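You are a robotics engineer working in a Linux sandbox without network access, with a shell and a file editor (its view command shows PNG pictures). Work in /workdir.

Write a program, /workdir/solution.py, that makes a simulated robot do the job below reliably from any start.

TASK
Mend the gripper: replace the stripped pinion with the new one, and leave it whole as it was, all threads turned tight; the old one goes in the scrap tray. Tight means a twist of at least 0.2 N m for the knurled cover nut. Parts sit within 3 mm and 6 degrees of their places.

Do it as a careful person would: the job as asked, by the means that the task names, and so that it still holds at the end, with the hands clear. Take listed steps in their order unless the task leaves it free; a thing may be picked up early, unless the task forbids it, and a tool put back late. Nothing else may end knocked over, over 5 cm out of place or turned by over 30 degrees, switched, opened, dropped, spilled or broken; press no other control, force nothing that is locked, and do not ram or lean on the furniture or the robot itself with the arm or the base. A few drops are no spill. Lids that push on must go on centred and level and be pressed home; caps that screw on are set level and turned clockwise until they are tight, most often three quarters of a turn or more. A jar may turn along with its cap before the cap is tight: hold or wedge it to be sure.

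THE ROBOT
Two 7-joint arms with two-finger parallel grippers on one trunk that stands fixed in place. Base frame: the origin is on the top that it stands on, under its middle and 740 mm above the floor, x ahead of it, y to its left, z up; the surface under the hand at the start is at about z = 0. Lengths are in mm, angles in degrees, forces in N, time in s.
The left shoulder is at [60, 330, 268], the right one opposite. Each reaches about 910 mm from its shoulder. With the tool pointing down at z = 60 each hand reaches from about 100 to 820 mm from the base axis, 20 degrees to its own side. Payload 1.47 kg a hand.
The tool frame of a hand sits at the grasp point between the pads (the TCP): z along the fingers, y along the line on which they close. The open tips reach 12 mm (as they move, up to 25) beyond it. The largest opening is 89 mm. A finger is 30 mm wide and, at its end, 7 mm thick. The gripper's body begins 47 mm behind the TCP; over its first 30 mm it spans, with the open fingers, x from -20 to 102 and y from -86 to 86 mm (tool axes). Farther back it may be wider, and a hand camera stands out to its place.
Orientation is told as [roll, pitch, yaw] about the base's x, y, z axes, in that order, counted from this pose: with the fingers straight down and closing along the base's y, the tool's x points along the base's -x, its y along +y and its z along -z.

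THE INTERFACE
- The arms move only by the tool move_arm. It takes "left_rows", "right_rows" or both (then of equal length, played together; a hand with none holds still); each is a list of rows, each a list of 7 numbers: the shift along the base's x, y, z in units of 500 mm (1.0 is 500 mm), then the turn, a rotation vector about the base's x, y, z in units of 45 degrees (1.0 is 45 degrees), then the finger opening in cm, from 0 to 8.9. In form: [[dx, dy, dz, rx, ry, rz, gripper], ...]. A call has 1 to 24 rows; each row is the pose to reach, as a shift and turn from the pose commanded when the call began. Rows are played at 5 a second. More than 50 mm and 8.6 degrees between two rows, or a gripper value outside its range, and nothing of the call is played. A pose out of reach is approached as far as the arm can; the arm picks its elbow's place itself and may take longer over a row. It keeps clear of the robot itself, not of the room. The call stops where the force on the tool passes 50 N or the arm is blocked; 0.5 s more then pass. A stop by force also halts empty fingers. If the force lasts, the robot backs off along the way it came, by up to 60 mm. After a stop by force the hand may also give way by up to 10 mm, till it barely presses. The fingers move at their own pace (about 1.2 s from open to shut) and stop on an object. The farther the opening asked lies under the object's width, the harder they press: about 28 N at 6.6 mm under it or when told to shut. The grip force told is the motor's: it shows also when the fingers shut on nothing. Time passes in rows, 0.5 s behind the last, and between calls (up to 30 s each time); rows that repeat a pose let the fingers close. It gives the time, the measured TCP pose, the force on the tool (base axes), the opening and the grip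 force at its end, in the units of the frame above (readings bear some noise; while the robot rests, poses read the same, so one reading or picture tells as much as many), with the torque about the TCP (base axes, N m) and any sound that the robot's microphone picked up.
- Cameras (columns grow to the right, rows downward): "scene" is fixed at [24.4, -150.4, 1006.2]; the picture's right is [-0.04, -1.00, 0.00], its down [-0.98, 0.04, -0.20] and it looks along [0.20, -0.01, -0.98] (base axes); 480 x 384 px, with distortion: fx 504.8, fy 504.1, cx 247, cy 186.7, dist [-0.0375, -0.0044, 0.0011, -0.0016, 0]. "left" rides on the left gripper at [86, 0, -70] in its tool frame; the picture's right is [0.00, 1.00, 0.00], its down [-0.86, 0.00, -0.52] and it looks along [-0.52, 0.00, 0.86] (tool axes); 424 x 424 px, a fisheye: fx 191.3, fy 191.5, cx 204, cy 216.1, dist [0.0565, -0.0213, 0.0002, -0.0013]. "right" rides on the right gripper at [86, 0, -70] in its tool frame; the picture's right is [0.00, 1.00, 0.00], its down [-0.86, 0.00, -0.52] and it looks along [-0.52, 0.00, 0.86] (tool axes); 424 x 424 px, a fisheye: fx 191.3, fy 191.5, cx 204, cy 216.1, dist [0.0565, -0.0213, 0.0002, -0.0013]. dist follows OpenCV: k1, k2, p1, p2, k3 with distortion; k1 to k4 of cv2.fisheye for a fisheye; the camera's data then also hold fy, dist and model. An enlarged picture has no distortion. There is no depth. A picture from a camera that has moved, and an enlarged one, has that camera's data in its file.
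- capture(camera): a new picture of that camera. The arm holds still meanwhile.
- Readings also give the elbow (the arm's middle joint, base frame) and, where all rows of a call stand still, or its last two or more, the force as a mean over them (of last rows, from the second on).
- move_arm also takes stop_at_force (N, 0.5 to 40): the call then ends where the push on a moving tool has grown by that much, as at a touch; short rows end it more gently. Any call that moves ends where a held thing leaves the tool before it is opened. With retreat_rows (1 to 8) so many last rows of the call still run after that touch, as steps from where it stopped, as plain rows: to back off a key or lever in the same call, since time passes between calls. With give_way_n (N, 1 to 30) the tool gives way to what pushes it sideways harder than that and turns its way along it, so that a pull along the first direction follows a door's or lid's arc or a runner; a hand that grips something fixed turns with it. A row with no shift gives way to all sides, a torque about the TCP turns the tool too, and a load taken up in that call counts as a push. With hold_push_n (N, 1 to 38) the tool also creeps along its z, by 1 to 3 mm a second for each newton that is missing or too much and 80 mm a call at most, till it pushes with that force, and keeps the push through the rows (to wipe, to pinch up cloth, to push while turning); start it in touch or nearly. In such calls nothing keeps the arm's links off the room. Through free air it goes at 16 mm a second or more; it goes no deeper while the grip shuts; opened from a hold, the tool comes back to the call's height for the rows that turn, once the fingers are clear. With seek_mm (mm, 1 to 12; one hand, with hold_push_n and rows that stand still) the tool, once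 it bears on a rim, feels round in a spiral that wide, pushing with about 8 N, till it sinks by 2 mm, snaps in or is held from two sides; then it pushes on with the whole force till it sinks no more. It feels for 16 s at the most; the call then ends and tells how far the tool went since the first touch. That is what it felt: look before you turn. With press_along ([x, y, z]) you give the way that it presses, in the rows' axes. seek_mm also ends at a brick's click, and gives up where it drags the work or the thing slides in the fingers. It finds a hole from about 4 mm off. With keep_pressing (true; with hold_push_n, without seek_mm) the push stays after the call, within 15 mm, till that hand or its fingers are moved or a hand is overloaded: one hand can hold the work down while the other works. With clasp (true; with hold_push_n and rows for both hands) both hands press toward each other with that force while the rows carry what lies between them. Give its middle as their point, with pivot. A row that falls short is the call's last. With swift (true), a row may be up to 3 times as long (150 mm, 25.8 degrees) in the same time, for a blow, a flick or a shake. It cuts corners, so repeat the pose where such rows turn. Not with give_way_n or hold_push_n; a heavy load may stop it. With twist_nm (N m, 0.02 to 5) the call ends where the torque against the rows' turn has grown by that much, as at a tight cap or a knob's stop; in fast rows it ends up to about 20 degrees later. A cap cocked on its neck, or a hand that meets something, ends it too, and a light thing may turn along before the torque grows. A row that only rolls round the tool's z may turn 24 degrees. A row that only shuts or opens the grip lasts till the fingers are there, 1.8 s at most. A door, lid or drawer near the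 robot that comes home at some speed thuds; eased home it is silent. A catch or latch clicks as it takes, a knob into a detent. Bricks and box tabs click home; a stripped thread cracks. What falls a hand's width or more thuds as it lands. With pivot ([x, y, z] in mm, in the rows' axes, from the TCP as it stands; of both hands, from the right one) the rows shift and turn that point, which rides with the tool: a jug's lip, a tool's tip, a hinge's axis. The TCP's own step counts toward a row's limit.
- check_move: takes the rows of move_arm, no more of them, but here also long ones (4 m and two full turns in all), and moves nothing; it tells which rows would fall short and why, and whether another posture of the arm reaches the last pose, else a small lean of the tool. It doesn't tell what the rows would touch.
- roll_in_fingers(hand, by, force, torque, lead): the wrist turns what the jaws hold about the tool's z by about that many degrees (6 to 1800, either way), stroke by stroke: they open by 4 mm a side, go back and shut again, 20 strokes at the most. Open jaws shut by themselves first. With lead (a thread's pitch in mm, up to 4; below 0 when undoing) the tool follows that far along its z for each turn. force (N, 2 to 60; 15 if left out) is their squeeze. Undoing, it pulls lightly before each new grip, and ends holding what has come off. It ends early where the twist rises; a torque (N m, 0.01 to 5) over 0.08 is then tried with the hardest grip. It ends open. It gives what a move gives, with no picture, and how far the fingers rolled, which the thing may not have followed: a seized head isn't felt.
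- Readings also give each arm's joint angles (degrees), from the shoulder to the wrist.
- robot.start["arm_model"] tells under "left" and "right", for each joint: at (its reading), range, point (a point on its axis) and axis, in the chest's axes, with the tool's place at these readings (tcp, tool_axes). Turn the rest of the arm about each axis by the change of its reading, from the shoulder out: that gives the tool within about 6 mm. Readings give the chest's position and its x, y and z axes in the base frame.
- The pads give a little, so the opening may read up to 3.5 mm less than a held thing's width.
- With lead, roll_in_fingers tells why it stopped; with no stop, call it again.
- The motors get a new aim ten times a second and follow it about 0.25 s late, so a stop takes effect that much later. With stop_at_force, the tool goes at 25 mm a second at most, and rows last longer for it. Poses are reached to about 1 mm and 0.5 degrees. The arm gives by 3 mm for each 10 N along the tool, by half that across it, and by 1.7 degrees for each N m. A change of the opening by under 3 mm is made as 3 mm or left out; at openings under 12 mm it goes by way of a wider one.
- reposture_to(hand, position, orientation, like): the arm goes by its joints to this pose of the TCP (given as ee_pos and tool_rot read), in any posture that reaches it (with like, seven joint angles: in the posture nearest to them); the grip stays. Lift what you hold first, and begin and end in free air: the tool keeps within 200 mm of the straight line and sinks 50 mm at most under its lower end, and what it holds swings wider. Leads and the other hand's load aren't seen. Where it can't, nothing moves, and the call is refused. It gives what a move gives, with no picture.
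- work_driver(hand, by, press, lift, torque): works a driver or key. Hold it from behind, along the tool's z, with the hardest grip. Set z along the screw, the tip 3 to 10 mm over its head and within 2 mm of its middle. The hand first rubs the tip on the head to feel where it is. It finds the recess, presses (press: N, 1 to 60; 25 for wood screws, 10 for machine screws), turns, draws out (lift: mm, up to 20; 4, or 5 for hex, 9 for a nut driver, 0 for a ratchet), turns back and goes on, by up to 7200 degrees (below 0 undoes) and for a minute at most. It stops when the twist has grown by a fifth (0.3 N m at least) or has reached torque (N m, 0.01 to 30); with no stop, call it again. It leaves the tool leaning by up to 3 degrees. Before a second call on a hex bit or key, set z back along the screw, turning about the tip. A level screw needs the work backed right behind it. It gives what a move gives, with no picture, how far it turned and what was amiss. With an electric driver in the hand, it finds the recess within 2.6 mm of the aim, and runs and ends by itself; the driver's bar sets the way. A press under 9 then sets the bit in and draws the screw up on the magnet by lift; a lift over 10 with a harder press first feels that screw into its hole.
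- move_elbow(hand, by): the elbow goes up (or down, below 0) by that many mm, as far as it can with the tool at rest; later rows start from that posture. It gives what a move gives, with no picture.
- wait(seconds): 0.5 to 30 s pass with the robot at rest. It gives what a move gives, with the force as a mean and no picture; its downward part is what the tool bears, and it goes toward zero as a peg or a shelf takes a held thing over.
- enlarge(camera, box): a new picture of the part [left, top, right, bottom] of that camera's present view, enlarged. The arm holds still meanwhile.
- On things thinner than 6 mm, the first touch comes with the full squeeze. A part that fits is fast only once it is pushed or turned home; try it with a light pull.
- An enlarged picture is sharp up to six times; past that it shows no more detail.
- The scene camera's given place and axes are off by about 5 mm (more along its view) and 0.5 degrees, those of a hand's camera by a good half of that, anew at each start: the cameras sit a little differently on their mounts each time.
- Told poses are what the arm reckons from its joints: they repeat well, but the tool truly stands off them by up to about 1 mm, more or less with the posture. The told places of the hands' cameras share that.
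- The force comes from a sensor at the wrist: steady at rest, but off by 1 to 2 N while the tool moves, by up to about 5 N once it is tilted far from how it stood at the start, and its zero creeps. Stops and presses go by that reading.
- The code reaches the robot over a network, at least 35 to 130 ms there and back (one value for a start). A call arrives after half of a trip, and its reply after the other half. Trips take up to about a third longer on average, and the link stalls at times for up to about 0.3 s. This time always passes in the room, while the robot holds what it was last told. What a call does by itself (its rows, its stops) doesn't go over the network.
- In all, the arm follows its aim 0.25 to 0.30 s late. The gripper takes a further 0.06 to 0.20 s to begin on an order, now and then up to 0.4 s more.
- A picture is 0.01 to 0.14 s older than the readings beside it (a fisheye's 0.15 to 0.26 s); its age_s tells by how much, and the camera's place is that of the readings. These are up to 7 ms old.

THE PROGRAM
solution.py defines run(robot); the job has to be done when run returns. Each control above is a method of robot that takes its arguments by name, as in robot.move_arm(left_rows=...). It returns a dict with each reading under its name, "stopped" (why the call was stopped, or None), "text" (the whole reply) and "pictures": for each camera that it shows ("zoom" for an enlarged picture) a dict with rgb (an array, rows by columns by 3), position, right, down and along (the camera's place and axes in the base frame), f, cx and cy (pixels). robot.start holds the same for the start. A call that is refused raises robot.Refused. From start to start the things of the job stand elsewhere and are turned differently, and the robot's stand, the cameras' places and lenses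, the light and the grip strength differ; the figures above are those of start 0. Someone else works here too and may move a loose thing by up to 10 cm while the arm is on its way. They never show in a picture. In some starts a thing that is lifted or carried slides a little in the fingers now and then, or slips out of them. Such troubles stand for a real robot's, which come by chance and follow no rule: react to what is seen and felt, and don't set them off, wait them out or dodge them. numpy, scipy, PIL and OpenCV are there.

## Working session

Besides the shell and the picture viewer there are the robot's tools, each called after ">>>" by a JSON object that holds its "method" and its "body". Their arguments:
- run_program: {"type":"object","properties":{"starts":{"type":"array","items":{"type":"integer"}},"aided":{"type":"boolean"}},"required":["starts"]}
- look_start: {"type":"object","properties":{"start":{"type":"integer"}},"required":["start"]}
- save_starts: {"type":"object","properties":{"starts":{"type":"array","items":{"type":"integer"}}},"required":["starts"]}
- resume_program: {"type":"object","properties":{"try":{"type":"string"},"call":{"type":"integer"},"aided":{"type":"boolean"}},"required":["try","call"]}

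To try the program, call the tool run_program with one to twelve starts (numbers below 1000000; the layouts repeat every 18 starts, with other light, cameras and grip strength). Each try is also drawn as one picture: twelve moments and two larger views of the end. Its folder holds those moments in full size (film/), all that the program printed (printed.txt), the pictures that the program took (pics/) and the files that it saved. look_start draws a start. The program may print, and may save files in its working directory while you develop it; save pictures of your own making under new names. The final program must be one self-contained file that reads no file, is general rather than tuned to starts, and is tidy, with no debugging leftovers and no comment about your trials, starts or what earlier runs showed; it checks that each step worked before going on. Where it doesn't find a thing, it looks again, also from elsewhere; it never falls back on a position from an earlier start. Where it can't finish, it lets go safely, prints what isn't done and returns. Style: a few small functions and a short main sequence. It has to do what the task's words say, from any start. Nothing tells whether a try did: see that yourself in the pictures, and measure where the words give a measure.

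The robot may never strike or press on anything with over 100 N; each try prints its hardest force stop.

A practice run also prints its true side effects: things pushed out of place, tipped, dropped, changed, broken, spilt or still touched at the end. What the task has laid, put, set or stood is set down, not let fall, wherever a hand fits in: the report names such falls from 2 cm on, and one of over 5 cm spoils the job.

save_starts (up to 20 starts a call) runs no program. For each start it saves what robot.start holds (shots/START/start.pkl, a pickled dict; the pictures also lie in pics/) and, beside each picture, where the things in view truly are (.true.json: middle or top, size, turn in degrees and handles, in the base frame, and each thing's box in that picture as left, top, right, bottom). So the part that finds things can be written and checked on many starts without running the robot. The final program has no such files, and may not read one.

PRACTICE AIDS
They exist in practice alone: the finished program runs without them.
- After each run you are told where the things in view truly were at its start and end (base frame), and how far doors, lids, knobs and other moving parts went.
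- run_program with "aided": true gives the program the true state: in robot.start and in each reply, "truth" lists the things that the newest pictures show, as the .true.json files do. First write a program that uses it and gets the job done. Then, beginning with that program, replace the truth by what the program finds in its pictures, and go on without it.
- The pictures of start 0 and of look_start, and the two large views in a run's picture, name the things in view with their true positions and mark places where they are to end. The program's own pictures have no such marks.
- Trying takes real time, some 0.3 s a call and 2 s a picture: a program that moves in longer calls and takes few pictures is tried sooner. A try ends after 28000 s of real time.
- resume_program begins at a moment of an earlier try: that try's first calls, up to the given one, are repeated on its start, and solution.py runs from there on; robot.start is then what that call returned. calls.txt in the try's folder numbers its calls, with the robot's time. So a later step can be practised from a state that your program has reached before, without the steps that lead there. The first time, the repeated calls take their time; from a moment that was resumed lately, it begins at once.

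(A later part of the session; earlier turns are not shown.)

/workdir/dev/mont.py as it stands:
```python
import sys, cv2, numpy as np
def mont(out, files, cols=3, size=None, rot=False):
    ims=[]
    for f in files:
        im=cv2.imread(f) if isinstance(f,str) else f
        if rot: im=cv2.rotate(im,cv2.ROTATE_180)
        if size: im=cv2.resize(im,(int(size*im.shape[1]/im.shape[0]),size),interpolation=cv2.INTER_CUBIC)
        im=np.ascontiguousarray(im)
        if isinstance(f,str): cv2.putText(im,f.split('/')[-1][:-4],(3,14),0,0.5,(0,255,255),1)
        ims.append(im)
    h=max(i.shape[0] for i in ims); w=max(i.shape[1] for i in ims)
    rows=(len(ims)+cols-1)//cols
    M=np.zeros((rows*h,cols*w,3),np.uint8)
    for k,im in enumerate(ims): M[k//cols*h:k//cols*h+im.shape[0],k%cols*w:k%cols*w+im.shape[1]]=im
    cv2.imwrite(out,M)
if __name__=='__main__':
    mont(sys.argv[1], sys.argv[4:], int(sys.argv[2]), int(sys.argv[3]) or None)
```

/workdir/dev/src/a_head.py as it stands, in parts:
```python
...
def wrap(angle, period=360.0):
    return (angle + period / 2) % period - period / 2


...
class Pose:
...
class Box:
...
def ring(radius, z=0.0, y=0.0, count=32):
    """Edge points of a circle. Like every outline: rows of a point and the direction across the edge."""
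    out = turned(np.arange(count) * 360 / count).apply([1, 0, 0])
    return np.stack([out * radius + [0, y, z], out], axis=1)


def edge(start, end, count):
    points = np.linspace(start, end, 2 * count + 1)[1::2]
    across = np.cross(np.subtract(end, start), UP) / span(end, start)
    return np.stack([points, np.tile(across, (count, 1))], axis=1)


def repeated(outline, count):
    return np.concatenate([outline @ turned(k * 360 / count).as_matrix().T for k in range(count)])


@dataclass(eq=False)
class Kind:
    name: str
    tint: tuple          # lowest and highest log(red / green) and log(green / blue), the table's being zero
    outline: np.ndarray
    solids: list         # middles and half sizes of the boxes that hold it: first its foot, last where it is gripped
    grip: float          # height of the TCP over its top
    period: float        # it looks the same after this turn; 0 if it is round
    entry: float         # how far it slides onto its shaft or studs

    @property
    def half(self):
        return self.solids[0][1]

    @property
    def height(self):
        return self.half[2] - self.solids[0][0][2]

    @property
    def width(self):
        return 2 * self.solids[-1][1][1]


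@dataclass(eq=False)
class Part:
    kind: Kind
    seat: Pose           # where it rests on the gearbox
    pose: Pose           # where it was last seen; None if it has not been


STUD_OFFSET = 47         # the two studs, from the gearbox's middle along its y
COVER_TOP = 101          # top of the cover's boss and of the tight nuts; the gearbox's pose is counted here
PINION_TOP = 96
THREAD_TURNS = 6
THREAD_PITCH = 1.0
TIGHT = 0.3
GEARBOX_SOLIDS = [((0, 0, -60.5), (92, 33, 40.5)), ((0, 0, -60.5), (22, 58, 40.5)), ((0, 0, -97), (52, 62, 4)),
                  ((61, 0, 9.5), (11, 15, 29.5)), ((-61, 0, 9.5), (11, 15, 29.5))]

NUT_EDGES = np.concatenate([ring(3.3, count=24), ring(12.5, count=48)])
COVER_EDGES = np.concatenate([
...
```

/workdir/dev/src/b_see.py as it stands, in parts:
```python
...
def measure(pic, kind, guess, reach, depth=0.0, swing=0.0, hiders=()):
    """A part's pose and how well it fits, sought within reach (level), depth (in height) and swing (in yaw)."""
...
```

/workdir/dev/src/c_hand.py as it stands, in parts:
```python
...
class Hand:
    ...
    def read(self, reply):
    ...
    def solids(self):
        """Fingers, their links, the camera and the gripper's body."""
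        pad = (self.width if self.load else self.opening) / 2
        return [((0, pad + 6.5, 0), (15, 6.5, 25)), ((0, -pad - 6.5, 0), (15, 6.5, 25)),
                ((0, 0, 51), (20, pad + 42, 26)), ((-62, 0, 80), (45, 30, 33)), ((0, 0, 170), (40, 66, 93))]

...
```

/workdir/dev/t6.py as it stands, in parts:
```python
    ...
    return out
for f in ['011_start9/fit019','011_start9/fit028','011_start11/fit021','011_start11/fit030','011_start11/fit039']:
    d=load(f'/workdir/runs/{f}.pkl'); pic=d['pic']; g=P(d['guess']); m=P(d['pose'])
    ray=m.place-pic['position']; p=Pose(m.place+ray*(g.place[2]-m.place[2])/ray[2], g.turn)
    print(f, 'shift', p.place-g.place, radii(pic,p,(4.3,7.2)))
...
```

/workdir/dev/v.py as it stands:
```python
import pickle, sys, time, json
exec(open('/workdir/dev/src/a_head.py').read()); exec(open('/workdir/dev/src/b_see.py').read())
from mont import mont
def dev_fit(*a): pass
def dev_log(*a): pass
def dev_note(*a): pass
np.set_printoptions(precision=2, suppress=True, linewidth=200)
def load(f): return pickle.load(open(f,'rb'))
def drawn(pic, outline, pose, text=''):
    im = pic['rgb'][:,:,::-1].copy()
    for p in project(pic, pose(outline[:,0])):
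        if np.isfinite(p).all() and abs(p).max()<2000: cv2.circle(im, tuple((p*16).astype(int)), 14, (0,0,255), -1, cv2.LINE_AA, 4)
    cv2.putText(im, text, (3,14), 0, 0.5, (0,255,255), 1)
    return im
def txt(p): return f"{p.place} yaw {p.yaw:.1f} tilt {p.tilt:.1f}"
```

```bash
cd /workdir/dev; cp -r src src_v1; python3 - <<'EOF'
import re
def sub(path, old, new, count=1):
    s = open(path).read()
    assert s.count(old) >= 1, (path, old[:60])
    open(path, 'w').write(s.replace(old, new) if count == 0 else s.replace(old, new, count))
A='src/a_head.py'
s=open(A).read()
i=s.index("@dataclass(eq=False)\nclass Kind"); 
s=s[:i]+'''@dataclass(eq=False)
class Kind:
    name: str
    tint: tuple          # lowest and highest log(red / green) and log(green / blue), the table's being zero
    outline: np.ndarray
    shaded: np.ndarray   # its outline in the shade of the fingers
    solids: list         # middles and half sizes of the boxes that hold it: first its foot, last where it is gripped
    grip: float          # height of the TCP over its top
    period: float        # it looks the same after this turn
    entry: float         # how far it slides onto its shaft or studs

    @property
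    def half(self):
        return self.solids[0][1]

    @property
    def height(self):
        return self.half[2] - self.solids[0][0][2]

    @property
    def width(self):
        return 2 * self.solids[-1][1][1]


@dataclass(eq=False)
class Part:
    kind: Kind
    seat: Pose           # where it rests on the gearbox
    pose: Pose           # where it was last seen; None if it has not been


STUD_OFFSET = 47         # the two studs, from the gearbox's middle along its y
COVER_TOP = 101          # top of the cover's boss and of the tight nuts; the gearbox's pose is counted here
PINION_TOP = 96
THREAD_TURNS = 6
THREAD_PITCH = 1.0
TIGHT = 0.22             # the twist that a nut has to withstand
TOO_TIGHT = 0.4
GEARBOX_SOLIDS = [((0, 0, -60.5), (92, 33, 40.5)), ((0, 0, -60.5), (22, 58, 40.5)), ((0, 0, -97), (52, 62, 4)),
                  ((61, 0, 9.5), (11, 15, 29.5)), ((-61, 0, 9.5), (11, 15, 29.5))]

NUT_EDGES = np.concatenate([ring(3.3, count=24), ring(12.5, count=48)])
COVER_EDGES = np.concatenate([
    ring(8.6), ring(12.3),
    repeated(np.concatenate([ring(3.6, -15, STUD_OFFSET, 12), edge((24, -58, -15), (24, 58, -15), 16),
                             edge((-24, 58, -15), (24, 58, -15), 8)]), 2)])
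TEETH = repeated(np.concatenate([edge((15.5, 1.55, -16), (18, 0.6, -16), 2), edge((15.5, -1.55, -16), (18, -0.6, -16), 2),
                                 edge((13.4, 2.2, -16), (13.2, 3.1, -16), 1)]), 16)

NUT = Kind('nut', ((0.03, 0.35), (0.42, 2.0)), NUT_EDGES, NUT_EDGES, [((0, 0, -7.5), (13, 13, 7.5))], 14.5, 1, 3)
COVER = Kind('cover', ((-2.0, -1.5), (-0.3, -0.2)), COVER_EDGES, COVER_EDGES,
             [((0, 0, -17.5), (24, 58, 2.5)), ((0, 0, -7.5), (13, 13, 7.5))], 12, 180, 15)
NEW_PINION = Kind('new pinion', ((-0.02, 0.022), (0.07, 0.12)),
                  np.concatenate([ring(4.2, -0.2), ring(8.05, -0.8), TEETH]), np.concatenate([ring(4.65), ring(7.25), TEETH]),
                  [((0, 0, -21), (18, 18, 5)), ((0, 0, -8), (8, 8, 8))], 11.5, 22.5, 19)
OLD_PINION = replace(NEW_PINION, name='stripped pinion', tint=((0.08, 0.2), (0.35, 0.6)))
CLOSED = replace(COVER, name='closed gearbox', outline=np.concatenate([
    COVER_EDGES[abs(COVER_EDGES[:, 0, 1]) < 32], repeated(NUT_EDGES + [[0, STUD_OFFSET, 0], [0, 0, 0]], 2)]))
GOOD_FIT = 0.38

TRAY_TINT = ((0.35, -0.15), (2.0, 0.25))
TRAY_HALF = (50, 65, 14)
TRAY_FLOOR = 4
PAPER_TINT = ((-0.02, 0.04), (0.1, 0.16))
LEAFLET_HALF = (30, 210, 149)    # with the prop behind its sheet
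LEAFLET_LEAN = 27


'''
open(A,'w').write(s)
EOF
cat > t7.py <<'EOF'
from v import *
import glob
def P(t): return Pose(np.array(t[0]), Rotation.from_quat(t[1]))
K={k.name:k for k in (NUT,COVER,NEW_PINION,OLD_PINION,CLOSED)}
for run in ['011_start9','011_start11','011_start13']:
  for f in sorted(glob.glob(f'/workdir/runs/{run}/fit*.pkl')):
    d=load(f)
    if 'pinion' not in d['kind']: continue
    o=dict(d['options']); o['hiders']=[Box(P(p),h) for p,h in o['hiders']]
    k=K[d['kind']]
    held=o['depth']==8
    g=P(d['guess'])
    if held:
        k=replace(k,outline=k.shaded)
        if not first: continue
    first = not held
    pose,score=measure(d['pic'],k,g,**o)
    ray=g.place-d['pic']['position']; ray/=np.linalg.norm(ray)
    print(f[-22:-4],d['kind'],'held' if held else o['depth'],'d guess',pose.place-g.place,round(wrap(pose.yaw-g.yaw),2),'ray',round((pose.place-g.place)@ray,2),'score',round(score,2),' d old',pose.place-P(d['pose']).place)
EOF
python3 t7.py
```

```text
/011_start9/fit014 stripped pinion 0.0 d guess [-0.27 -0.31  0.  ] 0.1 ray 0.18 score 0.55  d old [-0.04 -0.03  0.  ]
/011_start9/fit015 stripped pinion 0.0 d guess [0.07 0.   0.  ] -0.14 ray -0.02 score 0.57  d old [-0.06 -0.07  0.  ]
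/011_start9/fit016 stripped pinion 0.0 d guess [ 0.01 -0.52  0.  ] -0.24 ray 0.24 score 0.58  d old [-0.01  0.01  0.  ]
/011_start9/fit017 new pinion 0.0 d guess [-1.18  7.13  0.  ] -1.48 ray 2.55 score 0.78  d old [-0.02 -0.02 -0.  ]
/011_start9/fit018 new pinion 0.0 d guess [-0.42 -0.14  0.  ] 0.12 ray -0.06 score 0.78  d old [0.   0.02 0.  ]
/011_start9/fit019 new pinion held d guess [-0.03  0.04 -0.32] -0.01 ray 0.24 score 0.76  d old [-0.39  3.66 -3.37]
/011_start9/fit025 new pinion 0.0 d guess [1.83 0.01 0.  ] 0.88 ray 1.03 score 0.75  d old [ 0.01 -0.01  0.  ]
/011_start9/fit026 new pinion 0.0 d guess [ 0.19 -0.06  0.  ] -0.03 ray 0.06 score 0.73  d old [-0.03  0.01 -0.  ]
/011_start9/fit027 new pinion 0.0 d guess [-0.36  0.42  0.  ] 0.1 ray -0.09 score 0.75  d old [0.01 0.02 0.  ]
/011_start9/fit028 new pinion held d guess [ 0.06  1.21 -0.42] 2.38 ray 1.16 score 0.67  d old [ 0.08  3.35 -3.28]
/011_start9/fit034 new pinion 0.0 d guess [0.39 0.38 0.  ] 0.09 ray 0.21 score 0.73  d old [0.01 0.02 0.  ]
/011_start9/fit035 new pinion 0.0 d guess [0.01 0.15 0.  ] -0.13 ray 0.05 score 0.75  d old [-0.03  0.   -0.  ]
/011_start9/fit036 new pinion 0.0 d guess [-0.19  0.09  0.  ] 0.08 ray 0.05 score 0.73  d old [-0.    0.02  0.  ]
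/011_start9/fit037 new pinion held d guess [ 0.47  0.66 -1.09] 2.77 ray 1.24 score 0.64  d old [ 0.09  3.43 -3.34]
/011_start9/fit043 new pinion 0.0 d guess [0.87 1.69 0.  ] -0.69 ray 1.01 score 0.73  d old [0.   0.02 0.  ]
/011_start9/fit044 new pinion 0.0 d guess [ 0.44 -0.17  0.  ] -0.06 ray -0.01 score 0.75  d old [-0.03  0.   -0.  ]
/011_start9/fit045 new pinion 0.0 d guess [-0.42 -0.03  0.  ] 0.06 ray -0.08 score 0.74  d old [0.01 0.02 0.  ]
/011_start9/fit046 new pinion held d guess [-0.43 -0.16  0.07] 0.81 ray -0.17 score 0.66  d old [ 0.04  2.98 -2.94]
/011_start9/fit052 new pinion 0.0 d guess [ 2.98 -0.26  0.  ] -1.44 ray 1.59 score 0.73  d old [-0.01  0.03  0.  ]
/011_start9/fit053 new pinion 0.0 d guess [ 0.31 -0.2   0.  ] -0.07 ray 0.11 score 0.73  d old [-0.03 -0.   -0.  ]
/011_start9/fit054 new pinion 0.0 d guess [-0.28  0.17  0.  ] 0.13 ray -0.16 score 0.73  d old [-0.    0.02  0.  ]
/011_start9/fit055 new pinion held d guess [-0.17  0.47  1.6 ] 0.28 ray -0.78 score 0.64  d old [ 0.06  2.85 -2.79]
/011_start9/fit059 new pinion 12 d guess [-0.05 -0.63  1.21] -3.91 ray -1.36 score 0.69  d old [ 0.02  0.38 -0.74]
011_start11/fit014 stripped pinion 0.0 d guess [-0.27  0.58  0.  ] -0.02 ray 0.25 score 0.52  d old [-0.01  0.04  0.  ]
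011_start11/fit015 stripped pinion 0.0 d guess [-0.31  0.    0.  ] -0.14 ray 0.02 score 0.53  d old [0.02 0.09 0.  ]
011_start11/fit016 stripped pinion 0.0 d guess [-0.08  0.06  0.  ] -0.21 ray 0.04 score 0.57  d old [-0.01  0.02  0.  ]
011_start11/fit017 new pinion 0.0 d guess [0.9  3.09 0.  ] 1.61 ray 0.9 score 0.75  d old [-0.02  0.01  0.  ]
011_start11/fit018 new pinion 0.0 d guess [-2.71  1.49  0.  ] 4.57 ray 1.13 score 0.01  d old [-7.61 -1.5   0.  ]
011_start11/fit019 new pinion 0.0 d guess [ 2.   -0.27  0.  ] -4.33 ray -0.28 score 0.75  d old [-0.04  0.01  0.  ]
011_start11/fit020 new pinion 0.0 d guess [-0.74  0.18  0.  ] 0.12 ray 0.23 score 0.74  d old [-0.02  0.03  0.  ]
011_start11/fit021 new pinion held d guess [-0.77  0.02  1.62] 2.49 ray -1.14 score 0.62  d old [ 0.14  3.21 -3.1 ]
011_start11/fit027 new pinion 0.0 d guess [-0.1   0.87  0.  ] 0.2 ray 0.46 score 0.73  d old [-0.    0.02  0.  ]
011_start11/fit028 new pinion 0.0 d guess [ 0.4  -0.23  0.  ] -0.13 ray -0.07 score 0.75  d old [-0.03  0.01  0.  ]
011_start11/fit029 new pinion 0.0 d guess [-0.63  0.52  0.  ] 0.11 ray 0.31 score 0.75  d old [-0.01  0.02  0.  ]
011_start11/fit030 new pinion held d guess [-0.32 -0.05  0.78] -0.08 ray -0.56 score 0.66  d old [-0.26  2.5  -2.42]
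011_start11/fit036 new pinion 0.0 d guess [1.33 0.44 0.  ] 0.05 ray 0.71 score 0.72  d old [0.02 0.01 0.  ]
011_start11/fit037 new pinion 0.0 d guess [-0.29 -0.6   0.  ] -0.03 ray -0.11 score 0.72  d old [-0.04  0.02 -0.  ]
011_start11/fit038 new pinion 0.0 d guess [0.54 0.43 0.  ] 0.07 ray 0.31 score 0.74  d old [0.02 0.01 0.  ]
011_start11/fit039 new pinion held d guess [-0.7  -0.11  0.96] 0.41 ray -0.7 score 0.69  d old [-0.26  2.51 -2.4 ]
011_start11/fit045 new pinion 0.0 d guess [1.   1.42 0.  ] -0.07 ray 0.82 score 0.72  d old [0.02 0.02 0.  ]
011_start11/fit046 new pinion 0.0 d guess [ 0.23 -0.19  0.  ] -0.08 ray -0.05 score 0.75  d old [-0.04 -0.    0.  ]
011_start11/fit047 new pinion 0.0 d guess [-0.5   0.42  0.  ] 0.08 ray 0.19 score 0.74  d old [0.02 0.04 0.  ]
011_start11/fit048 new pinion held d guess [-0.7   1.03 -0.03] 0.18 ray 0.8 score 0.67  d old [-0.3   2.81 -2.75]
011_start11/fit054 new pinion 0.0 d guess [0.31 0.73 0.  ] -0.78 ray 0.41 score 0.73  d old [-0.    0.03  0.  ]
011_start11/fit055 new pinion 0.0 d guess [ 0.18 -0.1   0.  ] -0.07 ray -0.03 score 0.75  d old [-0.04 -0.    0.  ]
011_start11/fit056 new pinion 0.0 d guess [-0.12  0.31  0.  ] 0.02 ray 0.16 score 0.74  d old [-0.01  0.03  0.  ]
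011_start11/fit057 new pinion held d guess [-0.55  0.01  0.75] 0.18 ray -0.58 score 0.54  d old [ 0.49  2.87 -2.83]
011_start11/fit063 new pinion 0.0 d guess [0.93 1.2  0.  ] 0.03 ray 0.78 score 0.71  d old [0.   0.02 0.  ]
011_start13/fit014 stripped pinion 0.0 d guess [-0.03  0.44  0.  ] 0.06 ray 0.18 score 0.52  d old [-0.04  0.04  0.  ]
011_start13/fit015 stripped pinion 0.0 d guess [0.03 0.34 0.  ] 0.15 ray 0.16 score 0.54  d old [-0.03  0.1   0.  ]
011_start13/fit016 stripped pinion 0.0 d guess [ 0.18 -0.34  0.  ] -0.11 ray -0.21 score 0.55  d old [-0.02 -0.    0.  ]
011_start13/fit017 new pinion 0.0 d guess [-0.15 -0.9   0.  ] -1.81 ray -0.29 score 0.75  d old [-0.02  0.    0.  ]
011_start13/fit018 new pinion 0.0 d guess [0.79 1.63 0.  ] -0.12 ray 0.78 score 0.7  d old [0.01 0.02 0.  ]
011_start13/fit019 new pinion 0.0 d guess [1.59 0.13 0.  ] 0.5 ray -0.26 score 0.7  d old [-0.01  0.01  0.  ]
011_start13/fit020 new pinion 0.0 d guess [-3.8   1.26  0.  ] 0.72 ray 1.2 score 0.73  d old [-0.01  0.01  0.  ]
011_start13/fit021 new pinion 0.0 d guess [ 0.8  -0.12  0.  ] -0.12 ray -0.32 score 0.73  d old [-0.01  0.02  0.  ]
011_start13/fit022 new pinion held d guess [ 0.16  0.82 -0.23] -0.26 ray 0.43 score 0.71  d old [-2.24  1.8  -2.77]
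011_start13/fit028 new pinion 0.0 d guess [-0.88  1.27  0.  ] 0.09 ray 0.84 score 0.74  d old [0.   0.01 0.  ]
011_start13/fit029 new pinion 0.0 d guess [-0.69 -0.21  0.  ] 0.06 ray 0.08 score 0.73  d old [-0.01 -0.01  0.  ]
011_start13/fit030 new pinion 0.0 d guess [ 0.84 -0.05  0.  ] -0.1 ray -0.3 score 0.73  d old [-0.01  0.    0.  ]
011_start13/fit031 new pinion held d guess [-0.35  1.22 -0.09] -0.4 ray 0.8 score 0.7  d old [-2.3   1.79 -2.77]
011_start13/fit037 new pinion 0.0 d guess [-0.59  1.1   0.  ] -0.94 ray 0.67 score 0.74  d old [-0.  0.  0.]
011_start13/fit038 new pinion 0.0 d guess [-0.9  -0.12  0.  ] 0.14 ray 0.15 score 0.74  d old [-0.01  0.   -0.  ]
011_start13/fit039 new pinion 0.0 d guess [ 0.65 -0.06  0.  ] -0.14 ray -0.24 score 0.73  d old [-0.01  0.02  0.  ]
011_start13/fit040 new pinion held d guess [0.08 0.81 0.41] -0.95 ray 0.04 score 0.67  d old [-2.17  1.74 -2.66]
011_start13/fit042 new pinion 12 d guess [ 0.13 -0.34  1.  ] 1.57 ray -1.01 score 0.7  d old [-0.08  0.07 -0.26]
```

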